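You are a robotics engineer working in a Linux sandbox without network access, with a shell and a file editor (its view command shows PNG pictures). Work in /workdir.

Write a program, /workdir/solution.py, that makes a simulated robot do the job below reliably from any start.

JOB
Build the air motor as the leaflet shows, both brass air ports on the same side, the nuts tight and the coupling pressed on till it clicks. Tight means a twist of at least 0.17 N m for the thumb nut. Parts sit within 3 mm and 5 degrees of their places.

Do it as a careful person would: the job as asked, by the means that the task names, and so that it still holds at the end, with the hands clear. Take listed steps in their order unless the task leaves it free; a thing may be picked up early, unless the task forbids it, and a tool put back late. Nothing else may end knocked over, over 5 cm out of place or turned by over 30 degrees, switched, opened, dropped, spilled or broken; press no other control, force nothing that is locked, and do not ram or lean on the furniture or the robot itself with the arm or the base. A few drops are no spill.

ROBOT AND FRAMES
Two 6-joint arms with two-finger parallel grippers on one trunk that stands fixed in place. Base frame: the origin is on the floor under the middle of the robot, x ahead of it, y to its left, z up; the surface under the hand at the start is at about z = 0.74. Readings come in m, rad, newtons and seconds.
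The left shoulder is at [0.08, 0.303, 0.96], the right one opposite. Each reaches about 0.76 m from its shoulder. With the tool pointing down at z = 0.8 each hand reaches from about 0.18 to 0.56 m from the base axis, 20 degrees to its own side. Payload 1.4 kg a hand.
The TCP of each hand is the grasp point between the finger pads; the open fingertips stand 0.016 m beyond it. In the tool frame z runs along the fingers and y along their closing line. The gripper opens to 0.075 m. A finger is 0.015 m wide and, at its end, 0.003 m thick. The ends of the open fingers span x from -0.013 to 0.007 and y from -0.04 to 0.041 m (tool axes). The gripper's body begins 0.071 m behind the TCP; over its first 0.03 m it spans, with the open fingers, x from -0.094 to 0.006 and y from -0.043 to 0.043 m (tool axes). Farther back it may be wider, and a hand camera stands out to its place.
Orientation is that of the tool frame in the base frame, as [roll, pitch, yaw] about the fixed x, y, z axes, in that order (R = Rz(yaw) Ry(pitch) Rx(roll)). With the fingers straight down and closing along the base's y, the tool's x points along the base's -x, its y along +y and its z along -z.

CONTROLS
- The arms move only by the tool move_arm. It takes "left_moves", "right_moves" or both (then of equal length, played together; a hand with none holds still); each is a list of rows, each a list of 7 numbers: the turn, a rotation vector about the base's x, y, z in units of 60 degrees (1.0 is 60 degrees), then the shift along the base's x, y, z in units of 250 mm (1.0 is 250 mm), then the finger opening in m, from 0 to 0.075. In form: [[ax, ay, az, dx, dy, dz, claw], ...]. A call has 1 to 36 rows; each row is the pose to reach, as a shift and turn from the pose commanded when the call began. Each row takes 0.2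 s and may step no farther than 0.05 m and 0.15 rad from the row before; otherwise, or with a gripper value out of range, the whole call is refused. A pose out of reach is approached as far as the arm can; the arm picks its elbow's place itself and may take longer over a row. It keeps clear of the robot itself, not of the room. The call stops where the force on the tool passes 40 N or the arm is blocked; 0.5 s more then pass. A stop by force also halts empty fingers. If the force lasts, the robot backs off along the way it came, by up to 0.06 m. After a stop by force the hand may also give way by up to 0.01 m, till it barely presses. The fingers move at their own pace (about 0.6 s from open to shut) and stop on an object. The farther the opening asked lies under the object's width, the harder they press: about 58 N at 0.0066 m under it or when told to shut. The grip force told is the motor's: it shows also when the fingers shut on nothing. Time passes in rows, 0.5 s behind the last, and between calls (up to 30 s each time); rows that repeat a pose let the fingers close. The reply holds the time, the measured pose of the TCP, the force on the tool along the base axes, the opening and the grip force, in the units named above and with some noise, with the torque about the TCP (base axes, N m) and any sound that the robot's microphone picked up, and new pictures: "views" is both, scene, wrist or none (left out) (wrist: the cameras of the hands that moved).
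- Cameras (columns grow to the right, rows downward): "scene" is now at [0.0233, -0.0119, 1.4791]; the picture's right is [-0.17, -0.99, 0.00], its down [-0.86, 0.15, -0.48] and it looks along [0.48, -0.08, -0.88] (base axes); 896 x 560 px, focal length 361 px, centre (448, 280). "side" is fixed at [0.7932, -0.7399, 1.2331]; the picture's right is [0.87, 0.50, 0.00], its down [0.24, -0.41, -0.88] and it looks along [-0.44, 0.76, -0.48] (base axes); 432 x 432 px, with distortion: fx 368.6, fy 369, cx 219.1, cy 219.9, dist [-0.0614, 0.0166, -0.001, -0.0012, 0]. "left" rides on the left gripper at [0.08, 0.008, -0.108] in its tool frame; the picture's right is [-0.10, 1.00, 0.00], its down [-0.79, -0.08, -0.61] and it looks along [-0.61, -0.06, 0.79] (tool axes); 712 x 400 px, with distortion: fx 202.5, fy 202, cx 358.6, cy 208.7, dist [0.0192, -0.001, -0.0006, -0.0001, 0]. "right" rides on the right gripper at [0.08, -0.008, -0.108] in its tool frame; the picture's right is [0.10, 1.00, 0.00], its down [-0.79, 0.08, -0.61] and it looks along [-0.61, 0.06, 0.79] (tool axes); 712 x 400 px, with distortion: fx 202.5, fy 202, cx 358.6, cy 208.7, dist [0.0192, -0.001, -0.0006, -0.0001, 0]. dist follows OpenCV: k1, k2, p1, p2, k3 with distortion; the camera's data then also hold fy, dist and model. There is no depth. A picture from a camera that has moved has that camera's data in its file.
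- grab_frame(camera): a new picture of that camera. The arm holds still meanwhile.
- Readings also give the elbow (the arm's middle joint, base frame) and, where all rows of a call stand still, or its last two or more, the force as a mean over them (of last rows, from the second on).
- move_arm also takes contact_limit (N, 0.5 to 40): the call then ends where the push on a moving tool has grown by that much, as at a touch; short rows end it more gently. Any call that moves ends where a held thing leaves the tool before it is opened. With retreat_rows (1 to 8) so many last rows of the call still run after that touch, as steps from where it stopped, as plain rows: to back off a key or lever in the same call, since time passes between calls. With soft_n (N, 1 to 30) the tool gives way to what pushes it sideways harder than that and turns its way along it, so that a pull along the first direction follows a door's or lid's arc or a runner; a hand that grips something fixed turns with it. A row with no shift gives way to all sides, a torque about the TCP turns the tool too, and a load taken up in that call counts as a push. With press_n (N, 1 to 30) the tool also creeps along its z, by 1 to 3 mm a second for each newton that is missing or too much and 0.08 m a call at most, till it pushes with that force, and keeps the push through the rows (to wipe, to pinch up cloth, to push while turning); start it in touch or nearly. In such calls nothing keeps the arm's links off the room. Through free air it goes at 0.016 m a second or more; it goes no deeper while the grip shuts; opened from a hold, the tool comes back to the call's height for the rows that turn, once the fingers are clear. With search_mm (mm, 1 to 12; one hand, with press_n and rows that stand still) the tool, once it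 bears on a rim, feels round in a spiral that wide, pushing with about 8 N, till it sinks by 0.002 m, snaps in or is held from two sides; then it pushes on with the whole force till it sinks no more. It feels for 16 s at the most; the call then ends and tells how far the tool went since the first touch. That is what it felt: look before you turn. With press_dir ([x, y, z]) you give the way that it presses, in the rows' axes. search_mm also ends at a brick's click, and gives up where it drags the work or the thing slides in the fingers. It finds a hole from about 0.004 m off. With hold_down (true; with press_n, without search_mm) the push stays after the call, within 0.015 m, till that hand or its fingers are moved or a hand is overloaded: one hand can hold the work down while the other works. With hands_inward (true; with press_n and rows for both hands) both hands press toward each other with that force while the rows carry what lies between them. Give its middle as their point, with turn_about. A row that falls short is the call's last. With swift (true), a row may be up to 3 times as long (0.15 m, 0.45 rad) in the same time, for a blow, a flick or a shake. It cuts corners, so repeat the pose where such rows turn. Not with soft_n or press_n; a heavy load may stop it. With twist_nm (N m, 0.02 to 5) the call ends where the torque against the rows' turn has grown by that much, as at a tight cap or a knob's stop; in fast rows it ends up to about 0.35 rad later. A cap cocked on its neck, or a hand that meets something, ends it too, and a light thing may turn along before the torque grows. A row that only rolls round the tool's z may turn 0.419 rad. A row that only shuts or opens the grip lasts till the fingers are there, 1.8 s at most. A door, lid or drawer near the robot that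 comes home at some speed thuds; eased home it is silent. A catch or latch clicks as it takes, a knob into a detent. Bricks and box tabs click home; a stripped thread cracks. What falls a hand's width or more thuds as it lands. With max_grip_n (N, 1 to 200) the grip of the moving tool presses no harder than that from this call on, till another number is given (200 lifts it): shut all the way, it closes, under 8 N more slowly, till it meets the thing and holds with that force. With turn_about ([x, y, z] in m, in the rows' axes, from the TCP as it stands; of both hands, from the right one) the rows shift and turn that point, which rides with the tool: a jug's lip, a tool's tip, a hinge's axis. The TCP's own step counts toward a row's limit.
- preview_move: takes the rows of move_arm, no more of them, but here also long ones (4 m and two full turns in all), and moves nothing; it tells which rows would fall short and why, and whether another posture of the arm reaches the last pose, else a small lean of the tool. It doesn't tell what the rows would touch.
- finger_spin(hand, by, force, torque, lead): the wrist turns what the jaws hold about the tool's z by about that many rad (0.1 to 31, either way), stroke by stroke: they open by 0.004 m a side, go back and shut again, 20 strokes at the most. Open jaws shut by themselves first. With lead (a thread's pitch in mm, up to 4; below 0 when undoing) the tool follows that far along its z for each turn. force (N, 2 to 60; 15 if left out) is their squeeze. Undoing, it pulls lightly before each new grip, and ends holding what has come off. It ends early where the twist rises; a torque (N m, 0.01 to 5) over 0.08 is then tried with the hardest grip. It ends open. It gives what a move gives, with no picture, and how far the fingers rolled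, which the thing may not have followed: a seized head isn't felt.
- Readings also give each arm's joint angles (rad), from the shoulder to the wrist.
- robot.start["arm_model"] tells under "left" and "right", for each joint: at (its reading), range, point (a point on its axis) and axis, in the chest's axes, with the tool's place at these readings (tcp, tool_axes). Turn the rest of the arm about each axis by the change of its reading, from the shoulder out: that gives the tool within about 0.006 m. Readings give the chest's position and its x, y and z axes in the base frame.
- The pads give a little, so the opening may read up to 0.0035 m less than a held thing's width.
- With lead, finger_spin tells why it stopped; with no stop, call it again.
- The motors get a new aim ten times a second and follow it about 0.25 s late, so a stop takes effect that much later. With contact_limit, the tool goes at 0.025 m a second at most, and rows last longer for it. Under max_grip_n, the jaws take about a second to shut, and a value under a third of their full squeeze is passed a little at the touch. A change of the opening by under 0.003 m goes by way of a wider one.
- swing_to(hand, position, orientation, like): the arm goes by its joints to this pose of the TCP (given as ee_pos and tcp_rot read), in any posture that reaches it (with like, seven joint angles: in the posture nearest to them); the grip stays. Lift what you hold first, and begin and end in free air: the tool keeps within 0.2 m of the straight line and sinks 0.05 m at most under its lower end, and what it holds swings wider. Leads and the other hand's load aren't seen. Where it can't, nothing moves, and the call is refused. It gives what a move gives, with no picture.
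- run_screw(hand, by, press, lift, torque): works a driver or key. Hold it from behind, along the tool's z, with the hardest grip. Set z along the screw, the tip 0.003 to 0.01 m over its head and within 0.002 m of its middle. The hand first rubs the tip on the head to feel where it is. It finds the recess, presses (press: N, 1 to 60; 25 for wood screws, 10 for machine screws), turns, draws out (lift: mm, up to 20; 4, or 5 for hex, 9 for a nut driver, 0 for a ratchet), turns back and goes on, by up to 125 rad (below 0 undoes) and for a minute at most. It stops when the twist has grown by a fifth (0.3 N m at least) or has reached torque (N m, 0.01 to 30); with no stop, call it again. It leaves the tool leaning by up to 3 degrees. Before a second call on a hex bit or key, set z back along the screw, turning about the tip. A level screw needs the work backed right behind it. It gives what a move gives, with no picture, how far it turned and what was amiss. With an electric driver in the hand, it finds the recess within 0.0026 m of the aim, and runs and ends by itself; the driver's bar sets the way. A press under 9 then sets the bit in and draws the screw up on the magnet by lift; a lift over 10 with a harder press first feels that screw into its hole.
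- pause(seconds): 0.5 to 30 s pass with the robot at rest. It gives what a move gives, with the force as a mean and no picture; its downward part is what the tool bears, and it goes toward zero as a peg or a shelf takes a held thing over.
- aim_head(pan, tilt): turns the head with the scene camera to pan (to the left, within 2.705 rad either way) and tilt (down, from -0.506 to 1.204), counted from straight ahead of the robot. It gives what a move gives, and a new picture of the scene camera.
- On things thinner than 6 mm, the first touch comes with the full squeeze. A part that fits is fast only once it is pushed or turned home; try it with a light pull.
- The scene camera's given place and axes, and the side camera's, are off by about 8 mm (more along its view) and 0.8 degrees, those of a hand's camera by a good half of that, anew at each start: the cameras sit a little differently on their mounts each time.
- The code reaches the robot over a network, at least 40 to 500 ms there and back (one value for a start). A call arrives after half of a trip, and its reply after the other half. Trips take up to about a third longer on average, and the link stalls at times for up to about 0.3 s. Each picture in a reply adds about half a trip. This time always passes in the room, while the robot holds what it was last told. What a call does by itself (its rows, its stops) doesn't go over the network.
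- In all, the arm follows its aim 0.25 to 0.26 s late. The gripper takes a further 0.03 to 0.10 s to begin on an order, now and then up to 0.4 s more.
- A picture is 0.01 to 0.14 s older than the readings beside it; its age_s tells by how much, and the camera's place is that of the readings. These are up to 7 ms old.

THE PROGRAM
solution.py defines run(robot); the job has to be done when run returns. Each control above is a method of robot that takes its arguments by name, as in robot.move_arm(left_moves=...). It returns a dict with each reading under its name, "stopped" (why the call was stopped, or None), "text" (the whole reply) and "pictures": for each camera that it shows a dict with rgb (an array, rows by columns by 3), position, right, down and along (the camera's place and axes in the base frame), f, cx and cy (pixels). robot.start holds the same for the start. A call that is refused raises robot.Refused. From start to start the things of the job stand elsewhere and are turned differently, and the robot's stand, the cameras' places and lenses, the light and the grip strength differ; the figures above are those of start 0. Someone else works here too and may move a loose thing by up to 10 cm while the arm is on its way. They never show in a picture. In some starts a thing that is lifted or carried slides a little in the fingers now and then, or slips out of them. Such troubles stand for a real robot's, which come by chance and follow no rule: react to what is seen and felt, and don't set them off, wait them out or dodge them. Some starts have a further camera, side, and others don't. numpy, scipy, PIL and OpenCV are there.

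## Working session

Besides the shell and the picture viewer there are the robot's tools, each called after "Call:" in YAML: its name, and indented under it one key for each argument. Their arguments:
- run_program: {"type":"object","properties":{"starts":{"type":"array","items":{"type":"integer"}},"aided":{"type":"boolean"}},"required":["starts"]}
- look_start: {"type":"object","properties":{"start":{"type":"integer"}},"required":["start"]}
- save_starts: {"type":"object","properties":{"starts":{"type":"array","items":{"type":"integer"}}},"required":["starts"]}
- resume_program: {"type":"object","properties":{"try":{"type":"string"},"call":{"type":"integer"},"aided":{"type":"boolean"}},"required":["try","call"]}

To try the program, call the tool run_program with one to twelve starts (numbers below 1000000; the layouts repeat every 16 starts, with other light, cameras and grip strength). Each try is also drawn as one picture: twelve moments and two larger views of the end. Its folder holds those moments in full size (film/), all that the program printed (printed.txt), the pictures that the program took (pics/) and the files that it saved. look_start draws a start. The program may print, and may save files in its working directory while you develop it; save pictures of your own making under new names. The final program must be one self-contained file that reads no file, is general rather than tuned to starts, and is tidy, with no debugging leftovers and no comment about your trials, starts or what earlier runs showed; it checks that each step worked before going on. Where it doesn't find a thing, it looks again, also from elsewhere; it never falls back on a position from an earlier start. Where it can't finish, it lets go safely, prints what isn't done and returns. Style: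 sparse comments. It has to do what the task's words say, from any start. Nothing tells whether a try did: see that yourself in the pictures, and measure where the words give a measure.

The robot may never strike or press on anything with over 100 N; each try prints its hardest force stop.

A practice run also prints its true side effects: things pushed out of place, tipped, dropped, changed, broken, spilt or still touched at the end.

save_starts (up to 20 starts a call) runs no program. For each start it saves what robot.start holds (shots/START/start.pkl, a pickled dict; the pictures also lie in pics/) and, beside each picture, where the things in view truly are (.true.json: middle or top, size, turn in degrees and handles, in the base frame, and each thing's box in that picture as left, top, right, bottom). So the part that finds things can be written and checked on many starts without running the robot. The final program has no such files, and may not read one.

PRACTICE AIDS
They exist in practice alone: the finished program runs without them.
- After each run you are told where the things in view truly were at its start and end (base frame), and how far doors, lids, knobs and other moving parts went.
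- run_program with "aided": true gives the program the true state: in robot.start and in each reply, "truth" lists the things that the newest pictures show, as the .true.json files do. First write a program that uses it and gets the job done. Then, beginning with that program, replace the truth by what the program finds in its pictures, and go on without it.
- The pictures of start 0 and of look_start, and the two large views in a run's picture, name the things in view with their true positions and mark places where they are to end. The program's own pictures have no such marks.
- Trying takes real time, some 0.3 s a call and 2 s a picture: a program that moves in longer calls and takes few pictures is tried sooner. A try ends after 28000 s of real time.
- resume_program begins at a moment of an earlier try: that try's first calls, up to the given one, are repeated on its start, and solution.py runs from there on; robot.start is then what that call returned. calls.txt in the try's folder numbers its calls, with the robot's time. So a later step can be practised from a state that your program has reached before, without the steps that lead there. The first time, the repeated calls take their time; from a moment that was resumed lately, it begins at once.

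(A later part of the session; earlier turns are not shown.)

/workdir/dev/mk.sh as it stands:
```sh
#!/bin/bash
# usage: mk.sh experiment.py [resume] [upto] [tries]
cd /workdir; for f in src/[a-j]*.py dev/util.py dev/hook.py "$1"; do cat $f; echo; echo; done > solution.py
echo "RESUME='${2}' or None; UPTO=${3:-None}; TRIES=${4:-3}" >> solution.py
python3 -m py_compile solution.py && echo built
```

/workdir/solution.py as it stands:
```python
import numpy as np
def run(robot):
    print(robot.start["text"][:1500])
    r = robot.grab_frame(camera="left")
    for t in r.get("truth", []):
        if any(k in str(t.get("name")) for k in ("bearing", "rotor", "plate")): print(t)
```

Call:
resume_program:
  try: "040_start212"
  call: 495
  aided: true

```text
start 212: the program ran to its end; ended at 843 s after 1 calls; force stops 0; side effects: vm bearing0 is still touched; picture: runs/043_start212/film.png
truly, at the start (base frame, m): motor base middle [0.547, 0.023, 0.781], turned 19.0 degrees; motor cylinder middle [0.367, 0.156, 0.76], turned -72.0 degrees; slotted rotor middle [0.381, 0.283, 0.779], turned 139.0 degrees; end plate middle [0.427, -0.051, 0.747], turned -164.0 degrees; ball bearing middle [0.525, 0.194, 0.77], turned -98.0 degrees; ball bearing middle [0.525, 0.145, 0.77], turned -90.0 degrees; fibre vane middle [0.52, -0.15, 0.765], turned 0.0 degrees; fibre vane middle [0.52, -0.19, 0.765], turned 0.0 degrees; fibre vane middle [0.52, -0.23, 0.765], turned 0.0 degrees; fibre vane middle [0.52, -0.27, 0.765], turned 0.0 degrees; thumb nut middle [0.436, -0.251, 0.753], turned -169.0 degrees; thumb nut middle [0.267, -0.066, 0.753], turned -32.0 degrees; drive coupling middle [0.41, 0.346, 0.756], turned 3.0 degrees
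truly, at the end (base frame, m): motor base middle [0.338, 0.005, 0.781], turned 89.0 degrees; motor cylinder middle [0.338, 0.005, 0.776], turned 89.0 degrees; slotted rotor middle [0.337, 0.005, 0.786], turned 176.0 degrees; end plate middle [0.337, 0.005, 0.803], turned -91.0 degrees; ball bearing middle [0.333, 0.01, 0.828], turned -131.0 degrees; thumb nut middle [0.436, -0.251, 0.753], turned -169.0 degrees; thumb nut middle [0.267, -0.066, 0.753], turned -32.0 degrees; drive coupling middle [0.41, 0.346, 0.756], turned 3.0 degrees; leaflet middle [0.742, -0.069, 0.873], turned -94.0 degrees
clock: 842.4
left_ee_pos: [0.3259, -0.0284, 0.8417]
left_tcp_rot: [3.133, 0.093, 2.299]
left_wrist_force: [-0.5, 2.0, 2.6]
left_mean force: [-2.63, 3.71, 1.99]
left_torque: [-0.01, 0.03, -0.03]
left_finger_gap: 0.0237
left_finger_force: 59.7
left_joint angles: [0.89, 0.756, 0.0, 1.323, 0.97, 1.585, 0.047]
left_elbow: [0.1891, 0.1457, 1.1517]
right_ee_pos: [0.2439, -0.4365, 0.9492]
right_tcp_rot: [3.136, -0.026, -3.094]
right_wrist_force: [-0.5, -0.5, -0.1]
right_mean force: [0.45, -0.09, 0.03]
right_torque: [-0.01, 0.02, 0.01]
right_finger_gap: 0.0627
right_finger_force: 0.1
right_joint angles: [-0.525, 0.002, 0.0, 1.951, 1.213, 1.581, -0.574]
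right_elbow: [0.0776, -0.3087, 1.2272]
left joints allow a turn about the tool's z of: [2.094, -2.094]
chest position: [-0.0, -0.0001, 0.9601]
chest axes: [[1.0, 0.0, 0.0], [0.0, 1.0, 0.0], [0.0, 0.0, 1.0]]
head pan, tilt: [0.002, 1.002]
{'name': 'slotted rotor', 'centre': [0.337, 0.005, 0.786], 'size': [0.036, 0.036, 0.077], 'yaw': 176.0, 'tilt': 0, 'foot_top_z': [0.747, 0.824]}
{'name': 'end plate', 'centre': [0.337, 0.005, 0.803], 'size': [0.08, 0.054, 0.014], 'yaw': -91.0, 'tilt': 0, 'foot_top_z': [0.796, 0.81]}
{'name': 'ball bearing', 'centre': [0.333, 0.01, 0.828], 'size': [0.026, 0.026, 0.008], 'yaw': -131.0, 'tilt': 4, 'foot_top_z': [0.824, 0.833]}
```

```bash
cd /workdir && cat dev/full.py dev/hook.py && cat src/d_filter.py src/e_scene.py
```

```text
import traceback
def run(robot):
    start=int(os.getcwd().split('start')[-1]) if 'start' in os.getcwd() else -1
    job=begin(robot,RESUME)
    try:
        if not RESUME:
            job.done=0; job.prepare(); job.todo=list(job.steps()); checkpoint(job,'survey')
            for t in job.scene.things: note('   ',t.name,show(t.pose()),'port %.0f'%t.port,err(t))
        for name,*step in job.todo[job.done:UPTO]:
            note('STEP',name)
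            job.attempt(*step); job.done+=1; checkpoint(job,'after '+name)
        job.clear_hands(); note('DONE'); print('DONE')
    except Exception as e:
        note('FAILED',traceback.format_exc()); print('FAILED at',job.done,repr(e))
# ---- dev hook
np.set_printoptions(precision=3,suppress=True,linewidth=170)
_log=open('dev.log','a',buffering=1)
_tl=open('truth.jsonl','a',buffering=1); RING=[]
class Spy:
    def __init__(s,robot,n=0): s.r=robot; s.n=n; s.start=robot.start; s.Refused=robot.Refused; s.clock=0; s.truth=None; s.all={}
    def __getattr__(s,k):
        f=getattr(s.r,k)
        def g(**kw):
            r=f(**kw); s.n+=1; s.clock=r.get('clock',s.clock); s.truth=r.get('truth',s.truth); s.all.update({(t['name'],*np.round(t['centre'][:2],2)):t for t in r.get('truth',[])})
            if r.get('truth'): print(json.dumps([s.n,s.clock,[[t['name'].split()[-1],t['centre'],t.get('yaw'),t.get('tilt'),t['foot_top_z']] for t in r['truth']]]),file=_tl)
            extra=[l for l in r['text'].split('\n') if not l.startswith(('left_','right_','clock','chest','head','left joints','right joints','truth'))]
            if k!='grab_frame' and (extra or r['stopped']): note('  <%s>'%k,extra)
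            return r
        return g
SPY=None
def note(*w):
    print('%4d %6.1f'%(SPY.n,SPY.clock),*w,file=_log)
    if w[0] in ('TROUBLE','FAILED'):
        for n,b in RING: open('v%04d.pkl'%n,'wb').write(b)
        RING.clear(); checkpoint(SPY.job,'trouble')
_fit=Scene.fit
def err(t):
    if not SPY.truth or "rack" in t.name: return ''
    c=apply(t.pose(),[0,-0.0015*(t.name in('base','cylinder')),t.shape.height/2]); L=[x for x in SPY.truth if x['name'].split()[-1]==t.name]
    if not L: return '?'
    x=min(L,key=lambda x:norm(c-x['centre'])); return 'E%s%s z%.0f-%.0f'%(t.name[:2],mm(c-x['centre']),*(np.array(x['foot_top_z'])*1e3-740))+(' t%s'%x['tilt'] if x['tilt'] else '')+(' y%.0f'%(wrap(heading(t.pose())-x['yaw']*DEG,t.shape.period)/DEG) if t.shape.period else '')
def _spyfit(s,view,wanted=(),extra=3):
    kw=dict(extra=extra)
    snap=io.BytesIO(); _P(snap).dump((s,view,wanted,kw)); open('v%04d.pkl'%SPY.n,'wb').write(snap.getvalue()) if SNAP else 0
    RING.append((SPY.n,snap.getvalue())); del RING[:-5]
    t0=time.time(); before=view.camera.pose(); rel={t:inv(before)@t.pose() for t in wanted}; found=_fit(s,view,wanted,**kw); after=view.camera.pose()
    outs=[Outline(view,t,s.things+s.tools) for t in dict.fromkeys([*found,*wanted])]
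    note('  look',getattr(view.camera.parent,'side','head')[0],'%.1fs'%(time.time()-t0),' '.join('%s%s %.2f/%.2f/%.0f'%(t.name[:4],'*'*(t in wanted),m.share,m.tint,m.surprise) for t,m in found.items()),'MISS' if set(wanted)-set(found) else '',*[t.name for t in wanted if t not in found],
         *['| d%s %s'%(t.name[:3],f6(twist(rel[t],inv(after)@t.pose()))) for t in wanted[:1]],*[err(t) for t in wanted[:2]])
    cv2.imwrite('raw%04d.png'%SPY.n,view.rgb[...,::-1]) if SNAP else 0; cv2.imwrite('o%04d.jpg'%SPY.n,draw(view,[(o,o.rel) for o in outs if len(o.P)]),[1,90])
    return found
Scene.fit=_spyfit
SNAP=False
_play=Arm.play
def _spyplay(s,commands,opening=None,**kw):
    r=_play(s,commands,opening,**kw)
    with open('moves.pkl','ab') as f: pickle.dump(dict(n=SPY.n,side=s.side,cmd=s.command,read=s.tool.reading,F=r[s.side+'_wrist_force'],Tq=r[s.side+'_torque'],held=s.held and s.held.name,kw=kw,true=s.pose()),f)
    return r
Arm.play=_spyplay
def checkpoint(job,name=''):
    save(job,'ck%d.pkl'%SPY.n); note('CHECKPOINT',SPY.n,name)
def from_truth(job,T):
    sc=job.scene
    for n in 'base cylinder plate rotor nut coupling bearing vane'.split():
        for t in T.get(n,[]):
            Tt=pose(rz(t['yaw']*DEG),[*t['centre'][:2],t['foot_top_z'][0]])
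            if n in('base','cylinder'): Tt=Tt@pose(None,[0,0.0015,0])
            sc.add(n,Tt,spread([0.6,0.6,0.05 if n not in('bearing','vane') else 0.3],[0.05,0.05,0.5 if SHAPES[n].period else 0.01] if n!='vane' else [1.5,1,1]))
    v=np.mean([t['centre'] for t in T['vane']],0); a=rz(T['vane'][0]['yaw']*DEG)
    sc.add('vane rack',pose(a,[*v[:2],0.74]),spread([1,1,0.05],[0.05,0.05,0.5]))
    b=np.mean([t['centre'] for t in T['bearing']],0)
    sc.add('bearing rack',pose(a,np.r_[b[:2],0.74]+a@[0,0.03,0]),spread([1,1,0.05],[0.05,0.05,0.5]))
    sc.walls=np.array([[0.71+0.6*z,y,0.74+z] for z in np.arange(0,0.27,0.02) for y in np.arange(-0.2,0.2,0.02)])
def state(arm): 
    r=arm.reply; s=arm.side
    return 'read-cmd %s F %s Tq %s gap %.4f'%(mm(arm.tool.reading[:3,3]-arm.command[:3,3]),r[s+'_wrist_force'],r[s+'_torque'],r[s+'_finger_gap'])
def begin(robot,resume=None):
    global SPY
    SPY=Spy(robot,int(resume.split('ck')[-1][:-4]) if resume else 0)
    SPY.job=load('/workdir/runs/'+resume,SPY) if resume else Job(SPY)
    return SPY.job
# ---------------------------------------------------------------- the filter

class Filter:
    """Covariance P over all unknowns; x is the correction that is not yet taken into them."""

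    def __init__(self):
        self.x, self.P, self.frames = np.zeros(0), np.zeros((0, 0)), []

    def add(self, frame, sd):
        n = len(self.x)
        self.x = np.pad(self.x, (0, len(sd)))
        self.P = np.pad(self.P, (0, len(sd)))
        self.P[n:, n:] = np.diag(np.square(sd))
        self.frames.append(frame)
        return slice(n, n + len(sd))

    def solve(self, terms):
        """Sets x from terms (A, H, z) with H A x = z, and returns the covariance that would follow."""
        if not terms:
            self.x[:] = 0
            return self.P
        A, z = np.vstack([t[0] for t in terms]), np.concatenate([t[2] for t in terms])
        HA = np.vstack([t[1] @ t[0] for t in terms])
        gain = self.P @ A.T @ np.linalg.inv(np.eye(len(z)) + HA @ self.P @ A.T)
        self.x = gain @ z
        P = self.P - gain @ HA @ self.P
        return (P + P.T) / 2

    def commit(self, terms):
        self.P = self.solve(terms)
        for frame in self.frames:
            frame.commit()
        self.x[:] = 0

    def between(self, a, b):
        """Pose of b in a's frame, and its change with the unknowns."""
        rel = inv(a.pose()) @ b.pose()
        return rel, b.jacobian() - adjoint(inv(rel)) @ a.jacobian()

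    def constrain(self, a, b, error, sd):
        """Takes in that error(pose of b in a's frame) is zero, to within sd."""
        rel, A = self.between(a, b)
        e = np.atleast_1d(error(rel))
        D = np.array([np.atleast_1d(error(nudge(rel, d))) - e for d in np.eye(6) * 1e-6]).T / 1e-6
        H = np.diag(1 / np.square(np.broadcast_to(sd, e.shape)))
        self.commit([(D @ A, H, -H @ e)])


class Frame:
    """An uncertain pose relative to a parent frame."""

    def __init__(self, filt, parent, rel, sd, shape=None, name=""):
        self.filter, self.parent, self.rel, self.shape, self.name = filt, parent, rel, shape, name
        self.i = filt.add(self, sd)

    def local(self):
        return nudge(self.rel, self.filter.x[self.i])

    def commit(self):
        self.rel = self.local()

    def pose(self):
        return self.local() if self.parent is None else self.parent.pose() @ self.local()

    def jacobian(self):
        J = np.zeros((6, len(self.filter.x)))
        if self.parent is not None:
            J = adjoint(inv(self.local())) @ self.parent.jacobian()
        J[:, self.i] += np.eye(6)
        return J

    def loosen(self, sd, axes=None):
        """Adds uncertainty, given in the body's own axes or in those of the world pose `axes`."""
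        self.filter.P[self.i, self.i] += self.variance(sd, axes)

    def variance(self, sd, axes=None):
        A = np.eye(6) if axes is None else adjoint(inv(self.pose()) @ axes)
        return A @ np.diag(np.square(sd)) @ A.T

    def turn(self, R, about=np.zeros(3)):
        T, P = pose(R, about - R @ about), self.filter.P
        A = adjoint(inv(T))
        P[self.i] = A @ P[self.i]
        P[:, self.i] = P[:, self.i] @ A.T
        self.rel = self.rel @ T

    def rides_on(self, other):
        return self is other or isinstance(self.parent, Frame) and self.parent.rides_on(other)

    def reset(self, parent, rel, sd):
        self.parent, self.rel = parent, rel
        self.filter.P[self.i] = self.filter.P[:, self.i] = 0
        self.loosen(sd)

    def attach(self, parent):
        """Hands the frame to another parent without moving it."""
        rel, A = self.filter.between(parent, self)
        P = self.filter.P
        P[self.i] = A @ P
        P[:, self.i] = P @ A.T
        self.parent, self.rel = parent, rel


def rigid(T):
    u, _, v = np.linalg.svd(T[:3, :3])
    return pose(u @ v, T[:3, 3])


def told_pose(picture):
    return rigid(pose(np.array([picture[k] for k in ("right", "down", "along")]).T, picture["position"]))


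def read_pose(reply, side):
    return pose(Rotation.from_euler("xyz", reply[side + "_tcp_rot"]).as_matrix(), reply[side + "_ee_pos"])


class ToolFrame:
    """Where a hand truly is: its reading, plus errors of the joints (fixed, sagging, wandering) and of the mounts."""
    FIXED, SAG, WANDER, SHOULDER, FLANGE = slice(0, 6), slice(6, 10), slice(10, 16), slice(16, 22), slice(22, 28)
    DRIFT = 0.15 * DEG

    def __init__(self, filt, side, reply):
        self.filter, self.side, self.shape, self.name = filt, side, Gripper(), side
        sd = np.r_[np.array([0.8, 1, 1, 3.5, 3, 3.5, 0.3, 0.3, 0.3, 0.4]) * DEG, [self.DRIFT] * 6,
                   spread(4, 0.6), spread(0.6, 0.5)]
        self.i, self.errors, self.q, self.key = filt.add(self, sd), np.zeros(len(sd)), None, None
        self.errors[self.SAG] = np.array([0.3, 0.25, 0.45, 1.2]) * DEG
        # The arm is set up so that the joint errors shift the tool little in the middle of its range.
        q = joints(side, pose(DOWN, SHOULDER[side] * [0, 0.7, 0] + [0.38, 0, 0.85]))
        mix = np.eye(len(sd))
        mix[16:19, self.FIXED] = -DOWN @ jacobian(side, q)[:3]
        filt.P[self.i, self.i] = mix @ filt.P[self.i, self.i] @ mix.T
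        self.read(reply)

    def read(self, reply):
        self.reading, self.shape.gap = read_pose(reply, self.side), reply[self.side + "_finger_gap"]
        q = joints(self.side, self.reading)
        if q is not None:
            if self.q is not None:
                self.forget(np.exp(-np.abs(q - self.q) / 0.5 - np.abs(q - self.q).max() / 3))
            self.q = q

    def forget(self, stay):
        i, P, stay = np.arange(28)[self.WANDER] + self.i.start, self.filter.P, np.broadcast_to(stay, 6)
        self.errors[self.WANDER] *= stay
        P[i] *= stay[:, None]
        P[:, i] *= stay
        P[i, i] += (1 - stay ** 2) * self.DRIFT ** 2

    def design(self, q):
        T, points, axes = chain(self.side, q)
        hand = apply(T, [-0.04, 0, -0.11])
        levers = [(0.3 * points[2] + 0.4 * points[3] + 0.3 * hand - points[1]) / 0.3,
                  (0.5 * points[3] + 0.4 * hand - 0.9 * points[2]) / 0.25, (hand - points[3]) / 0.1, (hand - points[4]) / 0.1]
        sag = np.zeros((6, 4))
        sag[1:5] = np.diag([r[0] * a[1] - r[1] * a[0] for r, a in zip(levers, axes[1:])])
        return np.hstack([np.eye(6), sag, np.eye(6)])

    def mounts(self, e):
        shoulder = pose(None, SHOULDER[self.side])
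        return nudge(shoulder, e[self.SHOULDER]) @ inv(shoulder), nudge(np.eye(4), e[self.FLANGE])

    def true_pose(self, q):
        e = self.errors + self.filter.x[self.i]
        stand, flange = self.mounts(e)
        return stand @ forward(self.side, q + self.design(q) @ e[:16]) @ flange

    def joints_for(self, T):
        """The joint readings at which the hand is truly at T, and the room left to the joints' ends."""
        stand, flange = self.mounts(self.errors)
        true = joints(self.side, inv(stand) @ T @ inv(flange))
        if slack(true) < -0.2:
            return None, -1.0
        q = true - self.design(true - self.errors[self.FIXED]) @ self.errors[:16]
        return q, min(slack(q), slack(true) + 0.02, 6 * trunk_room(self.side, forward(self.side, q)))

    def pose(self):
        key = self.q.tobytes() + (self.errors + self.filter.x[self.i]).tobytes()
        if key != self.key:
            self.key, self.cached = key, self.true_pose(self.q)
        return self.cached

    def jacobian(self):
        J = np.zeros((6, len(self.filter.x)))
        J[:, self.i] = np.hstack([jacobian(self.side, self.q) @ self.design(self.q),
                                  adjoint(inv(self.pose()) @ pose(None, SHOULDER[self.side])), np.eye(6)])
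        return J

    def commit(self):
        self.errors += self.filter.x[self.i]


def term(filt, outline, rel, sigma):
    """What one outline, fitted at rel, says about the filter's unknowns."""
    now, A = filt.between(outline.view.camera, outline.body)
    H, b, _ = outline.measure(rel, sigma)
    soft = np.linalg.inv(np.eye(6) + H @ np.diag(spread(0.06, 0.1) ** 2))
    return A, soft @ H, soft @ (b + H @ (twist(now, rel) + A @ filt.x))


class Match:
    def __init__(self, outline, rel, prior):
        self.outline = outline
        self.rel, self.share = outline.settle(rel, prior, (2, 1.6, 1.3, 1))
        d = twist(outline.rel, self.rel)
        self.tint, self.surprise = outline.tint(self.rel)[0, 0], d @ prior @ d
        self.merit = self.share + 0.5 * self.tint
        self.score = self.merit - 0.008 * self.surprise
        self.place = outline.view.camera.pose() @ self.rel


def locate(view, body, others, cov, places=(None,)):
    """The best match of a body near its expected pose, or near one of several; None if it is out of sight."""
    cov = cov + np.diag(spread(0.15, 0.15) ** 2)
    found = []
    for place in places:
        outline = Outline(view, body, others, place)
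        if outline.size > 8:
            found += [(score, outline, rel) for score, rel in outline.search(cov, 3 if len(places) == 1 else 1)]
    for twin in (t for t in others if t is not body and t.name == body.name):
        p, depth = apply(inv(view.camera.pose()), twin.pose()[:3, 3]), 3 * np.sqrt(np.trace(cov[:3, :3]))
        found = [f for f in found if norm(np.cross(f[2][:3, 3], unit(p))) > body.shape.radius
                 or abs(norm(f[2][:3, 3]) - norm(p)) > body.shape.radius + depth]
    found.sort(key=lambda f: -f[0])
    return max((Match(outline, rel, np.linalg.inv(cov)) for _, outline, rel in found[:4]),
               key=lambda m: m.score, default=None)


class Scene:
    """All that is known about the bench."""

    def __init__(self):
        self.filter = Filter()
        self.world = Frame(self.filter, None, np.eye(4), np.zeros(6))
        self.things, self.tools, self.walls = [], [], np.zeros((0, 3))

    def add(self, kind):
        thing = Frame(self.filter, None, np.eye(4), np.zeros(6), SHAPES[kind], kind)
        thing.port = thing.nearest = 0.0
        self.things.append(thing)
        return thing

    def all(self, kind):
        return [t for t in self.things if t.name == kind]

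    def cloud(self, near, reach=0.3, without=None):
        clouds = [self.walls]
        for thing in self.things:
            T = thing.pose()
            if not thing.rides_on(without) and norm(T[:3, 3] - near) < reach + thing.shape.span:
                clouds.append(apply(T, thing.shape.skin))
        P = np.vstack(clouds)
        return P[norm(P - near) < reach]

    def doubt(self, camera, body, P=None):
        A = self.filter.between(camera, body)[1]
        return A @ (self.filter.P if P is None else P) @ A.T

    def has_moved(self, view, thing, freedom):
        """Tries whether a thing is seen better with that much more variance, and if so grants it."""
        others = self.things + self.tools
        part = max((t for t in self.things if t.rides_on(thing) and (t is thing or t.name in ("cylinder", "plate"))),
                   key=lambda t: Outline(view, t, others).size * DISTINCT.get(t.shape.colour, 1))
        cov, A = self.doubt(view.camera, part), adjoint(inv(part.pose()) @ thing.pose())
        near = locate(view, part, others, cov)
        if near is None or near.share > 0.85 and near.surprise < 8:
            return False
        wide = locate(view, part, others, cov + A @ freedom @ A.T) or near
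        d = twist(wide.outline.rel, wide.rel)
        odd = d @ np.linalg.solve(cov + np.diag(spread(0.3, 1) ** 2), d) > 12
        if odd and wide.share > 0.55 and wide.merit > max(0.68, near.merit + 0.05 - 0.004 * near.surprise):
            note("  MOVED", thing.name, part.name, f6(d), "%.2f > %.2f" % (wide.merit, near.merit))
            self.filter.P[thing.i, thing.i] += freedom
            return True
        return False

    def fit(self, view, wanted=(), extra=3):
        """Corrects the filter by one view, from the wanted things and a few landmarks. Returns the matches."""
        filt, others, camera = self.filter, self.things + self.tools, view.camera
        ranked = []
        for thing in self.things:
            if thing in wanted or not isinstance(thing.parent, ToolFrame):
                C = apply(inv(camera.pose()) @ thing.pose(), thing.shape.middle)
                if C[2] > 0.02 and view.within(view.pixels(C), -40):
                    outline = Outline(view, thing, others)
                    if outline.seen > (0.08 if thing in wanted else 0.4):
                        ranked.append((outline.size * outline.seen * DISTINCT.get(thing.shape.colour, 1), thing))
        ranked = [thing for _, thing in sorted(ranked, key=lambda r: -r[0])]
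        marks = [thing for thing in ranked if thing not in wanted][:extra]
        terms, P, found = [], filt.P, {}
        for thing in ranked + [t for t in ranked[:2] if t in wanted]:
            if thing not in found and (thing in wanted or thing in marks):
                cov = self.doubt(camera, thing, P)
                lost = ramp(np.sqrt(np.trace(cov[:3, :3])), 0.004, 0.015)
                if thing.name == "vane" and lost > 0.6 and thing not in wanted:
                    continue
                match = locate(view, thing, others, cov * (1 + lost ** 2))
                if match and match.share > 0.42 and match.score > (0.52 if thing in wanted else 0.65) + 0.2 * lost:
                    found[thing] = match
                    terms.append(term(filt, match.outline, match.rel, 1))
                    P = filt.solve(terms)
        outlines = [Outline(view, thing, others) for thing in found]
        for sigma in (1.3, 1, 1):
            terms = [term(filt, o, filt.between(camera, o.body)[0], sigma) for o in outlines if o.size > 4]
            filt.solve(terms)
        filt.commit(terms)
        for thing in found:
            if thing.name in PORTS:
                thing.port += self.port_sign(view, thing, 1) - self.port_sign(view, thing, -1)
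        return found

    def port_sign(self, view, thing, side):
        """Brass seen on one flank of a part, less a share of what a port there would show, in square mm."""
        T, eye, (half, level) = thing.pose() @ pose(np.diag([side, side, 1])), view.camera.pose()[:3, 3], PORTS[thing.name]
        across = np.linspace(-half, half, 5)
        P = apply(T, np.array(block(across, [-30.2], level + across) + block(across, [-29], [level + half + 1.2])) * MM)
        facing = unit(eye - P) @ T[:3, :3]
        area = np.r_[-facing[:25, 1] * 0.16 * half ** 2, facing[25:, 2] * half] * view.within(view.project(P))
        for other in self.things + self.tools:
            U = inv(T if other is thing else other.pose())
            area *= ~other.shape.blocks(apply(U, P), apply(U, eye))
        rim = view.project(apply(T, np.array(block((-8, 8), (-32, -25), (level - 8, level + 8))) * MM))
        mask = cv2.fillConvexPoly(np.zeros(view.size[::-1], np.uint8), cv2.convexHull(np.round(rim).astype(np.int32)), 1)
        for other in self.all("nut") + self.all("vane"):
            rim = np.clip(view.project(apply(other.pose(), other.shape.corners)), -2000, 2000).round().astype(np.int32)
            cv2.polylines(cv2.fillConvexPoly(mask, cv2.convexHull(rim), 0), [cv2.convexHull(rim)], True, 0, 5)
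        expected, pixel = np.maximum(area, 0).sum(), apply(inv(view.camera.pose()), P[12])[2] / view.f[0] / MM
        brass = (view.colour("brass") * mask).sum() * pixel ** 2
        return (min(brass, 0.7 * expected + 5) - 0.2 * expected) / max(pixel, 1)


DISTINCT = {"metal": 0.4, "orange": 0.5, "white": 0.15}
PORTS = {"base": (4, 8), "cylinder": (5, 20)}
```

```bash
cd /workdir && sed -i 's/^SNAP=False/SNAP=False/' dev/hook.py && dev/mk.sh dev/full.py "" 12 6 && echo "SNAP=True" >> solution.py
```

```text
built
```

Call:
run_program:
  starts: [212]
  aided: true

```text
start 212: the program ran to its end; ended at 759 s after 417 calls; force stops 0; side effects: none; picture: runs/044_start212/film.png
truly, at the start (base frame, m): motor base middle [0.547, 0.023, 0.781], turned 19.0 degrees; motor cylinder middle [0.367, 0.156, 0.76], turned -72.0 degrees; slotted rotor middle [0.381, 0.283, 0.779], turned 139.0 degrees; end plate middle [0.427, -0.051, 0.747], turned -164.0 degrees; ball bearing middle [0.525, 0.194, 0.77], turned -98.0 degrees; ball bearing middle [0.525, 0.145, 0.77], turned -90.0 degrees; fibre vane middle [0.52, -0.15, 0.765], turned 0.0 degrees; fibre vane middle [0.52, -0.19, 0.765], turned 0.0 degrees; fibre vane middle [0.52, -0.23, 0.765], turned 0.0 degrees; fibre vane middle [0.52, -0.27, 0.765], turned 0.0 degrees; thumb nut middle [0.436, -0.251, 0.753], turned -169.0 degrees; thumb nut middle [0.267, -0.066, 0.753], turned -32.0 degrees; drive coupling middle [0.41, 0.346, 0.756], turned 3.0 degrees
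truly, at the end (base frame, m): motor base middle [0.338, 0.005, 0.781], turned 90.0 degrees; motor cylinder middle [0.339, 0.005, 0.776], turned 90.0 degrees; slotted rotor middle [0.336, 0.005, 0.786], turned -178.0 degrees; end plate middle [0.337, 0.005, 0.803], turned -90.0 degrees; ball bearing middle [0.337, 0.005, 0.806], turned -68.0 degrees; ball bearing middle [0.336, 0.005, 0.752], turned -124.0 degrees; fibre vane middle [0.337, -0.009, 0.775], turned 88.0 degrees; fibre vane middle [0.322, 0.005, 0.775], turned -1.0 degrees; fibre vane middle [0.336, 0.019, 0.775], turned -91.0 degrees; fibre vane middle [0.349, 0.006, 0.775], turned 180.0 degrees; thumb nut middle [0.436, -0.251, 0.753], turned -169.0 degrees; thumb nut middle [0.267, -0.066, 0.753], turned -32.0 degrees; drive coupling middle [0.41, 0.346, 0.756], turned 3.0 degrees
DONE
```

```bash
cd /workdir; grep -n "STEP the end plate" -A70 runs/044_start212/dev.log | cut -c1-260
```

```text
224: 341  622.3 STEP the end plate
225- 341  622.3 PICK plate right 1.09 [430.4, -54.9, 758.6] yaw -164.1 lean 179.8 [339.8, 1.8, 814.5] yaw -90.3 lean 179.9
226- 344  634.9   look r 0.6s plat* 0.78/0.95/2 cyli 0.67/0.51/3 nut 0.84/0.91/1 coup 0.87/0.64/4  | dpla [-1.6, -0.1, -0.1, -0.2, 0.3, 0.0] Epl[3.4, -3.9, 0.1] z0-14 y-0
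227- 347  638.8   look r 0.8s plat* 0.75/0.78/1 cyli 0.64/0.53/2 roto 0.80/0.43/4 vane 0.77/0.37/1  | dpla [-0.1, 0.3, 0.1, 0.0, -0.0, 0.0] Epl[3.3, -3.8, 0.1] z0-14 y-0
228- 351  643.5   look r 0.7s plat* 0.71/0.68/2 cyli 0.70/0.54/6 vane 0.78/0.36/0  | dpla [0.0, -0.2, 0.1, -0.0, -0.1, -0.0] Epl[3.3, -3.8, 0.1] z0-14 y-0
229- 351  643.5   at grip [0.1, -1.3, -0.1]
230- 352  646.4   closed plate 0.0534
231- 354  648.0   look r 0.8s plat* 0.71/0.75/1 cyli 0.66/0.53/2 roto 0.76/0.46/1  | dpla [-0.2, 0.0, 0.0, 0.1, -0.3, -0.2] Epl[2.8, -4.2, 0.1] z21-35 y-0
232- 356  654.8   look r 0.8s plat* 0.70/0.79/0 cyli* 0.56/0.31/1 nut 0.70/0.88/1 bear 0.76/0.37/2 MISS rotor base | dpla [-0.0, -0.0, 0.0, -0.1, 0.1, 0.0] Epl[2.5, -2.9, 0.8] z102-117 t1 y-0 Ero[3.2, -3.4, 0.1] z7-84 y-2
233- 360  659.9   look r 0.8s plat* 0.70/0.81/0 nut 0.71/0.87/0 cyli* 0.59/0.22/0 bear 0.72/0.35/0 MISS rotor base | dpla [-0.0, -0.0, 0.0, -0.0, 0.0, 0.0] Epl[2.5, -3.1, 0.6] z86-101 t1 y-0 Ero[3.2, -3.5, 0.1] z7-84 y-2
234- 364  665.0   look r 0.9s plat* 0.69/0.79/0 nut 0.73/0.87/0 cyli* 0.57/0.26/1 bear 0.75/0.35/0 MISS rotor base | dpla [-0.0, -0.0, 0.0, -0.0, 0.0, 0.0] Epl[3.2, -3.5, 0.9] z88-103 t1 y-0 Ero[3.2, -3.5, 0.1] z7-84 y-2
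235- 366  669.0   lined up [-0.1, 0.3, -0.1] read-cmd [-1.2, -1.4, -6.3] F [-0.8, -0.8, -2.5] Tq [-0.02, -0.07, 0.01] gap 0.0534
236- 367  670.4   lower plate 25.0 [0.4, -0.5, 26.6] read-cmd [-1.1, -1.0, -4.7] F [-0.3, 0.1, -2.1] Tq [-0.02, 0.0, 0.04] gap 0.0534
237- 368  672.0   lower plate 20.0 [0.5, 0.0, 22.3] read-cmd [-1.6, -1.0, -4.0] F [-0.1, 0.5, -1.9] Tq [-0.03, 0.02, -0.01] gap 0.0534
238- 369  676.8   wiggle 2.0 [0.5, 1.1, 15.3] read-cmd [-0.3, 0.4, -6.0] F [0.4, -0.4, -2.5] Tq [0.01, -0.04, -0.01] gap 0.0534
239- 370  678.2   lower plate 12.0 [0.3, 0.3, 11.8] read-cmd [-1.8, -1.2, -6.4] F [0.7, 0.2, -2.8] Tq [-0.04, 0.01, 0.02] gap 0.0534
240- 371  679.9   lower plate 4.0 [0.6, -0.0, 5.9] read-cmd [-1.6, -1.1, -4.3] F [0.2, -1.0, -1.4] Tq [-0.05, 0.01, -0.02] gap 0.0534
241- 372  681.5   lower plate 0.0 [0.8, 0.9, 1.0] read-cmd [-2.6, -0.9, -5.2] F [0.4, -0.8, -2.6] Tq [-0.05, -0.02, -0.01] gap 0.0534
242- 373  682.7   home -0.3 read-cmd [4.3, 2.8, 7.5] F [-0.4, 0.2, 3.2] Tq [-0.15, 0.05, -0.07] gap 0.0534
243- 377  686.1   look r 0.8s plat* 0.67/0.90/0 nut 0.73/0.88/0 bear 0.79/0.31/0 roto* 0.64/0.03/0 MISS cylinder base | dpla [-0.2, 0.2, -0.0, -0.7, -0.1, 0.1] Epl[2.6, -3.3, 0.4] z56-70 y-0 Ero[3.4, -4.4, 0.1] z7-84 y-2
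244- 377  686.1 INSPECT plate True [0.0, 0.3, 0.4] yaw 0.1 lean 0.7
245- 377  686.1 CHECKPOINT 377 after the end plate
246- 377  686.1 STEP the upper bearing
247- 377  686.1 PICK bearing left 0.88 [529.0, 190.7, 786.7] yaw 105.0 lean 180.0 [340.0, 1.7, 832.0] yaw 134.8 lean 180.0
248- 380  698.9   look l 0.5s bear* 0.74/0.60/2 plat 0.88/0.80/2 bear 0.95/0.75/0  | dbea [0.4, 2.2, -0.1, -0.0, 0.0, 0.1] Ebe[4.0, -3.4, 0.2] z26-34
249- 383  702.5   look l 0.5s bear* 0.76/0.59/3 plat 0.89/0.77/1 bear 0.94/0.71/2  | dbea [-0.2, 0.4, -1.2, -0.0, 0.1, 0.0] Ebe[4.0, -3.5, 0.2] z26-34
250- 387  706.8   look l 0.5s bear* 0.76/0.58/0 plat 0.86/0.69/1 bear 0.95/0.70/1  | dbea [-0.3, -0.2, -0.1, -0.0, 0.1, -0.0] Ebe[4.0, -3.6, 0.2] z26-34
251- 387  706.8   at grip [0.5, 0.2, -0.7]
252- 388  708.8   closed bearing 0.0248
253- 390  710.2   look l 0.6s bear* 0.83/0.54/0 plat 0.89/0.80/1 bear 0.94/0.71/1  | dbea [-0.1, 0.2, -0.1, 0.1, 0.1, -0.0] Ebe[4.1, -4.3, -0.1] z46-54 t1
254- 392  716.2   look l 1.0s plat* 0.70/0.70/3 bear* 0.74/0.52/0 nut 0.82/0.83/0 cyli* 0.64/0.04/1 bear 0.78/0.63/2 base* 0.69/0.05/1 MISS rotor | dbea [-0.0, 0.1, 0.0, -0.0, -0.0, 0.0] Ebe[2.4, -4.3, 0.3] z104-112 t1 Epl[2.1, -3.8, 0.0] z56-70 y-1
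255- 396  721.5   MOVED base plate [-1.2, 0.9, -0.1, -0.0, -0.0, 0.5] 1.06 > 1.06
256- 396  721.5   look l 1.0s bear* 0.69/0.53/0 plat* 0.71/0.71/0 nut 0.81/0.85/9 cyli* 0.64/0.07/0 bear 0.76/0.60/1 base* 0.70/0.02/1 MISS rotor | dbea [-0.0, 0.1, 0.1, 0.1, 0.0, -0.0] Ebe[2.1, -4.9, 0.2] z90-98 t1 Epl[1.8, -4.4, 0.0] z56-70 y-0
257- 398  725.6   lined up [-0.4, 1.1, -0.6] read-cmd [0.0, -0.1, 1.5] F [0.3, -0.1, -0.2] Tq [0.01, -0.04, -0.01] gap 0.0248
258- 399  727.4   lower bearing 17.0 [-0.5, -0.3, 21.5] read-cmd [0.1, 0.2, 5.9] F [-0.9, 1.9, 1.9] Tq [0.01, 0.0, 0.01] gap 0.0248
259- 400  732.3   wiggle 2.0 [1.1, 0.3, 11.8] read-cmd [0.6, -0.5, -1.2] F [1.2, -1.4, -0.7] Tq [0.04, 0.04, -0.04] gap 0.0248
260- 401  733.7   lower bearing 9.5 [0.7, 0.1, 8.5] read-cmd [-0.3, 1.0, -0.1] F [-0.1, -0.7, 0.5] Tq [0.0, -0.04, 0.0] gap 0.0248
261- 406  738.8   look l 1.0s plat* 0.75/0.69/2 bear 0.56/0.62/8 nut 0.83/0.84/0 cyli* 0.71/0.07/0 base* 0.71/0.07/1 bear 0.81/0.59/1 MISS rotor | dpla [0.8, -0.6, -0.8, 0.1, -0.1, 0.2] Epl[2.2, -4.1, 0.0] z56-70 y-0 Ero[3.1, -4.3, 0.1] z7-84 y-2
262- 409  744.8   press [1.6, -0.6, 0.2] read-cmd [2.0, -5.4, 16.0] F [0.3, 0.0, 5.4] Tq [0.1, 0.05, 0.02] gap 0.0154
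263- 413  748.9   look l 1.1s plat* 0.79/0.67/0 bear* 0.67/0.64/1 nut 0.81/0.84/1 cyli* 0.70/0.05/0 base* 0.69/0.07/2 bear 0.79/0.60/2 roto* 0.62/0.04/1  | dbea [-0.0, 0.6, 0.2, -2.0, -0.6, -0.2] Ebe[2.3, -4.2, -0.2] z62-70 Epl[2.1, -4.0, 0.0] z56-70 y-0
264- 413  748.9 INSPECT bearing True [-0.1, 0.2, -0.2] yaw 0.0 lean 2.0
265- 413  748.9 CHECKPOINT 413 after the upper bearing
266- 417  758.5 DONE
```

```bash
cd /workdir && python3 - <<'EOF'
import cv2,numpy as np,glob,os
A=['runs/040_start212/pics/%d_left.png'%n for n in (529,533,535,539)]
B=['runs/044_start212/raw%04d.png'%n for n in (387,390,392,396)]
rows=[]
for L in (A,B):
    ims=[]
    for f in L:
        im=cv2.imread(f)[90:250,280:440]
        im=cv2.resize(im,None,fx=3,fy=3,interpolation=cv2.INTER_CUBIC); im=(255*(im/255.)**0.7).astype(np.uint8)
        cv2.putText(im,f[5:8]+' '+os.path.basename(f)[:7],(5,20),0,0.7,(0,255,255),2); ims.append(im)
    rows.append(np.hstack(ims))
cv2.imwrite('w/a.png',np.vstack(rows))
EOF
ls runs/040_start212/pics/*.png | xargs -n1 basename | tr '\n' ' '; cat runs/040_start212/pics/539_left.json
```

```text
000_left.png 000_right.png 000_scene.png 000_side.png 004_scene.png 007_left.png 011_right.png 014_right.png 016_right.png 019_right.png 022_right.png 025_right.png 029_left.png 031_left.png 034_left.png 036_left.png 039_left.png 041_left.png 044_left.png 046_left.png 049_scene.png 052_right.png 055_right.png 060_right.png 063_right.png 066_right.png 070_right.png 074_right.png 077_right.png 080_right.png 087_right.png 091_left.png 095_left.png 099_left.png 102_left.png 107_left.png 110_left.png 115_left.png 118_left.png 120_left.png 125_left.png 135_left.png 143_left.png 145_left.png 147_left.png 153_scene.png 155_left.png 157_left.png 161_right.png 163_right.png 167_left.png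 170_left.png 174_left.png 177_left.png 182_left.png 185_left.png 187_left.png 192_left.png 208_left.png 210_left.png 214_left.png 218_left.png 221_left.png 223_left.png 227_left.png 245_left.png 248_right.png 252_right.png 256_right.png 259_right.png 261_right.png 265_right.png 275_right.png 278_left.png 282_left.png 286_left.png 292_left.png 296_right.png 298_right.png 301_right.png 305_right.png 308_right.png 312_right.png 315_right.png 317_right.png 322_right.png 331_right.png 335_left.png 338_left.png 342_left.png 345_left.png 349_left.png 355_left.png 359_right.png 362_right.png 366_right.png 369_right.png 371_right.png 375_right.png 385_right.png 388_left.png 391_left.png 395_left.png 402_left.png 405_right.png 407_right.png 410_right.png 414_right.png 417_right.png 421_right.png 424_right.png 427_right.png 431_right.png 440_right.png 443_left.png 446_left.png 451_left.png 457_left.png 459_left.png 462_left.png 466_left.png 472_left.png 476_right.png 479_right.png 483_right.png 486_right.png 488_right.png 492_right.png 505_right.png 508_left.png 511_left.png 515_left.png 518_left.png 522_left.png 525_left.png 529_left.png 533_left.png 535_left.png 539_left.png 549_left.png 556_left.png 558_left.png 560_left.png 569_left.png 571_left.png 573_left.png 581_left.png 583_left.png 584_left.png 586_left.png 588_left.png 590_left.png 596_scene.png 597_scene.png 598_scene.png 599_scene.png 600_scene.png {"position": [0.2724, 0.0449, 0.9523], "right": [0.8086, 0.5881, 0.018], "down": [0.4187, -0.5965, 0.6848], "along": [0.4134, -0.5462, -0.7285], "f": 202.5, "cx": 358.6, "cy": 208.7, "fy": 202.0, "dist": [0.0192, -0.001, -0.0006, -0.0001, 0], "model": "radial", "age_s": 0.041}
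```

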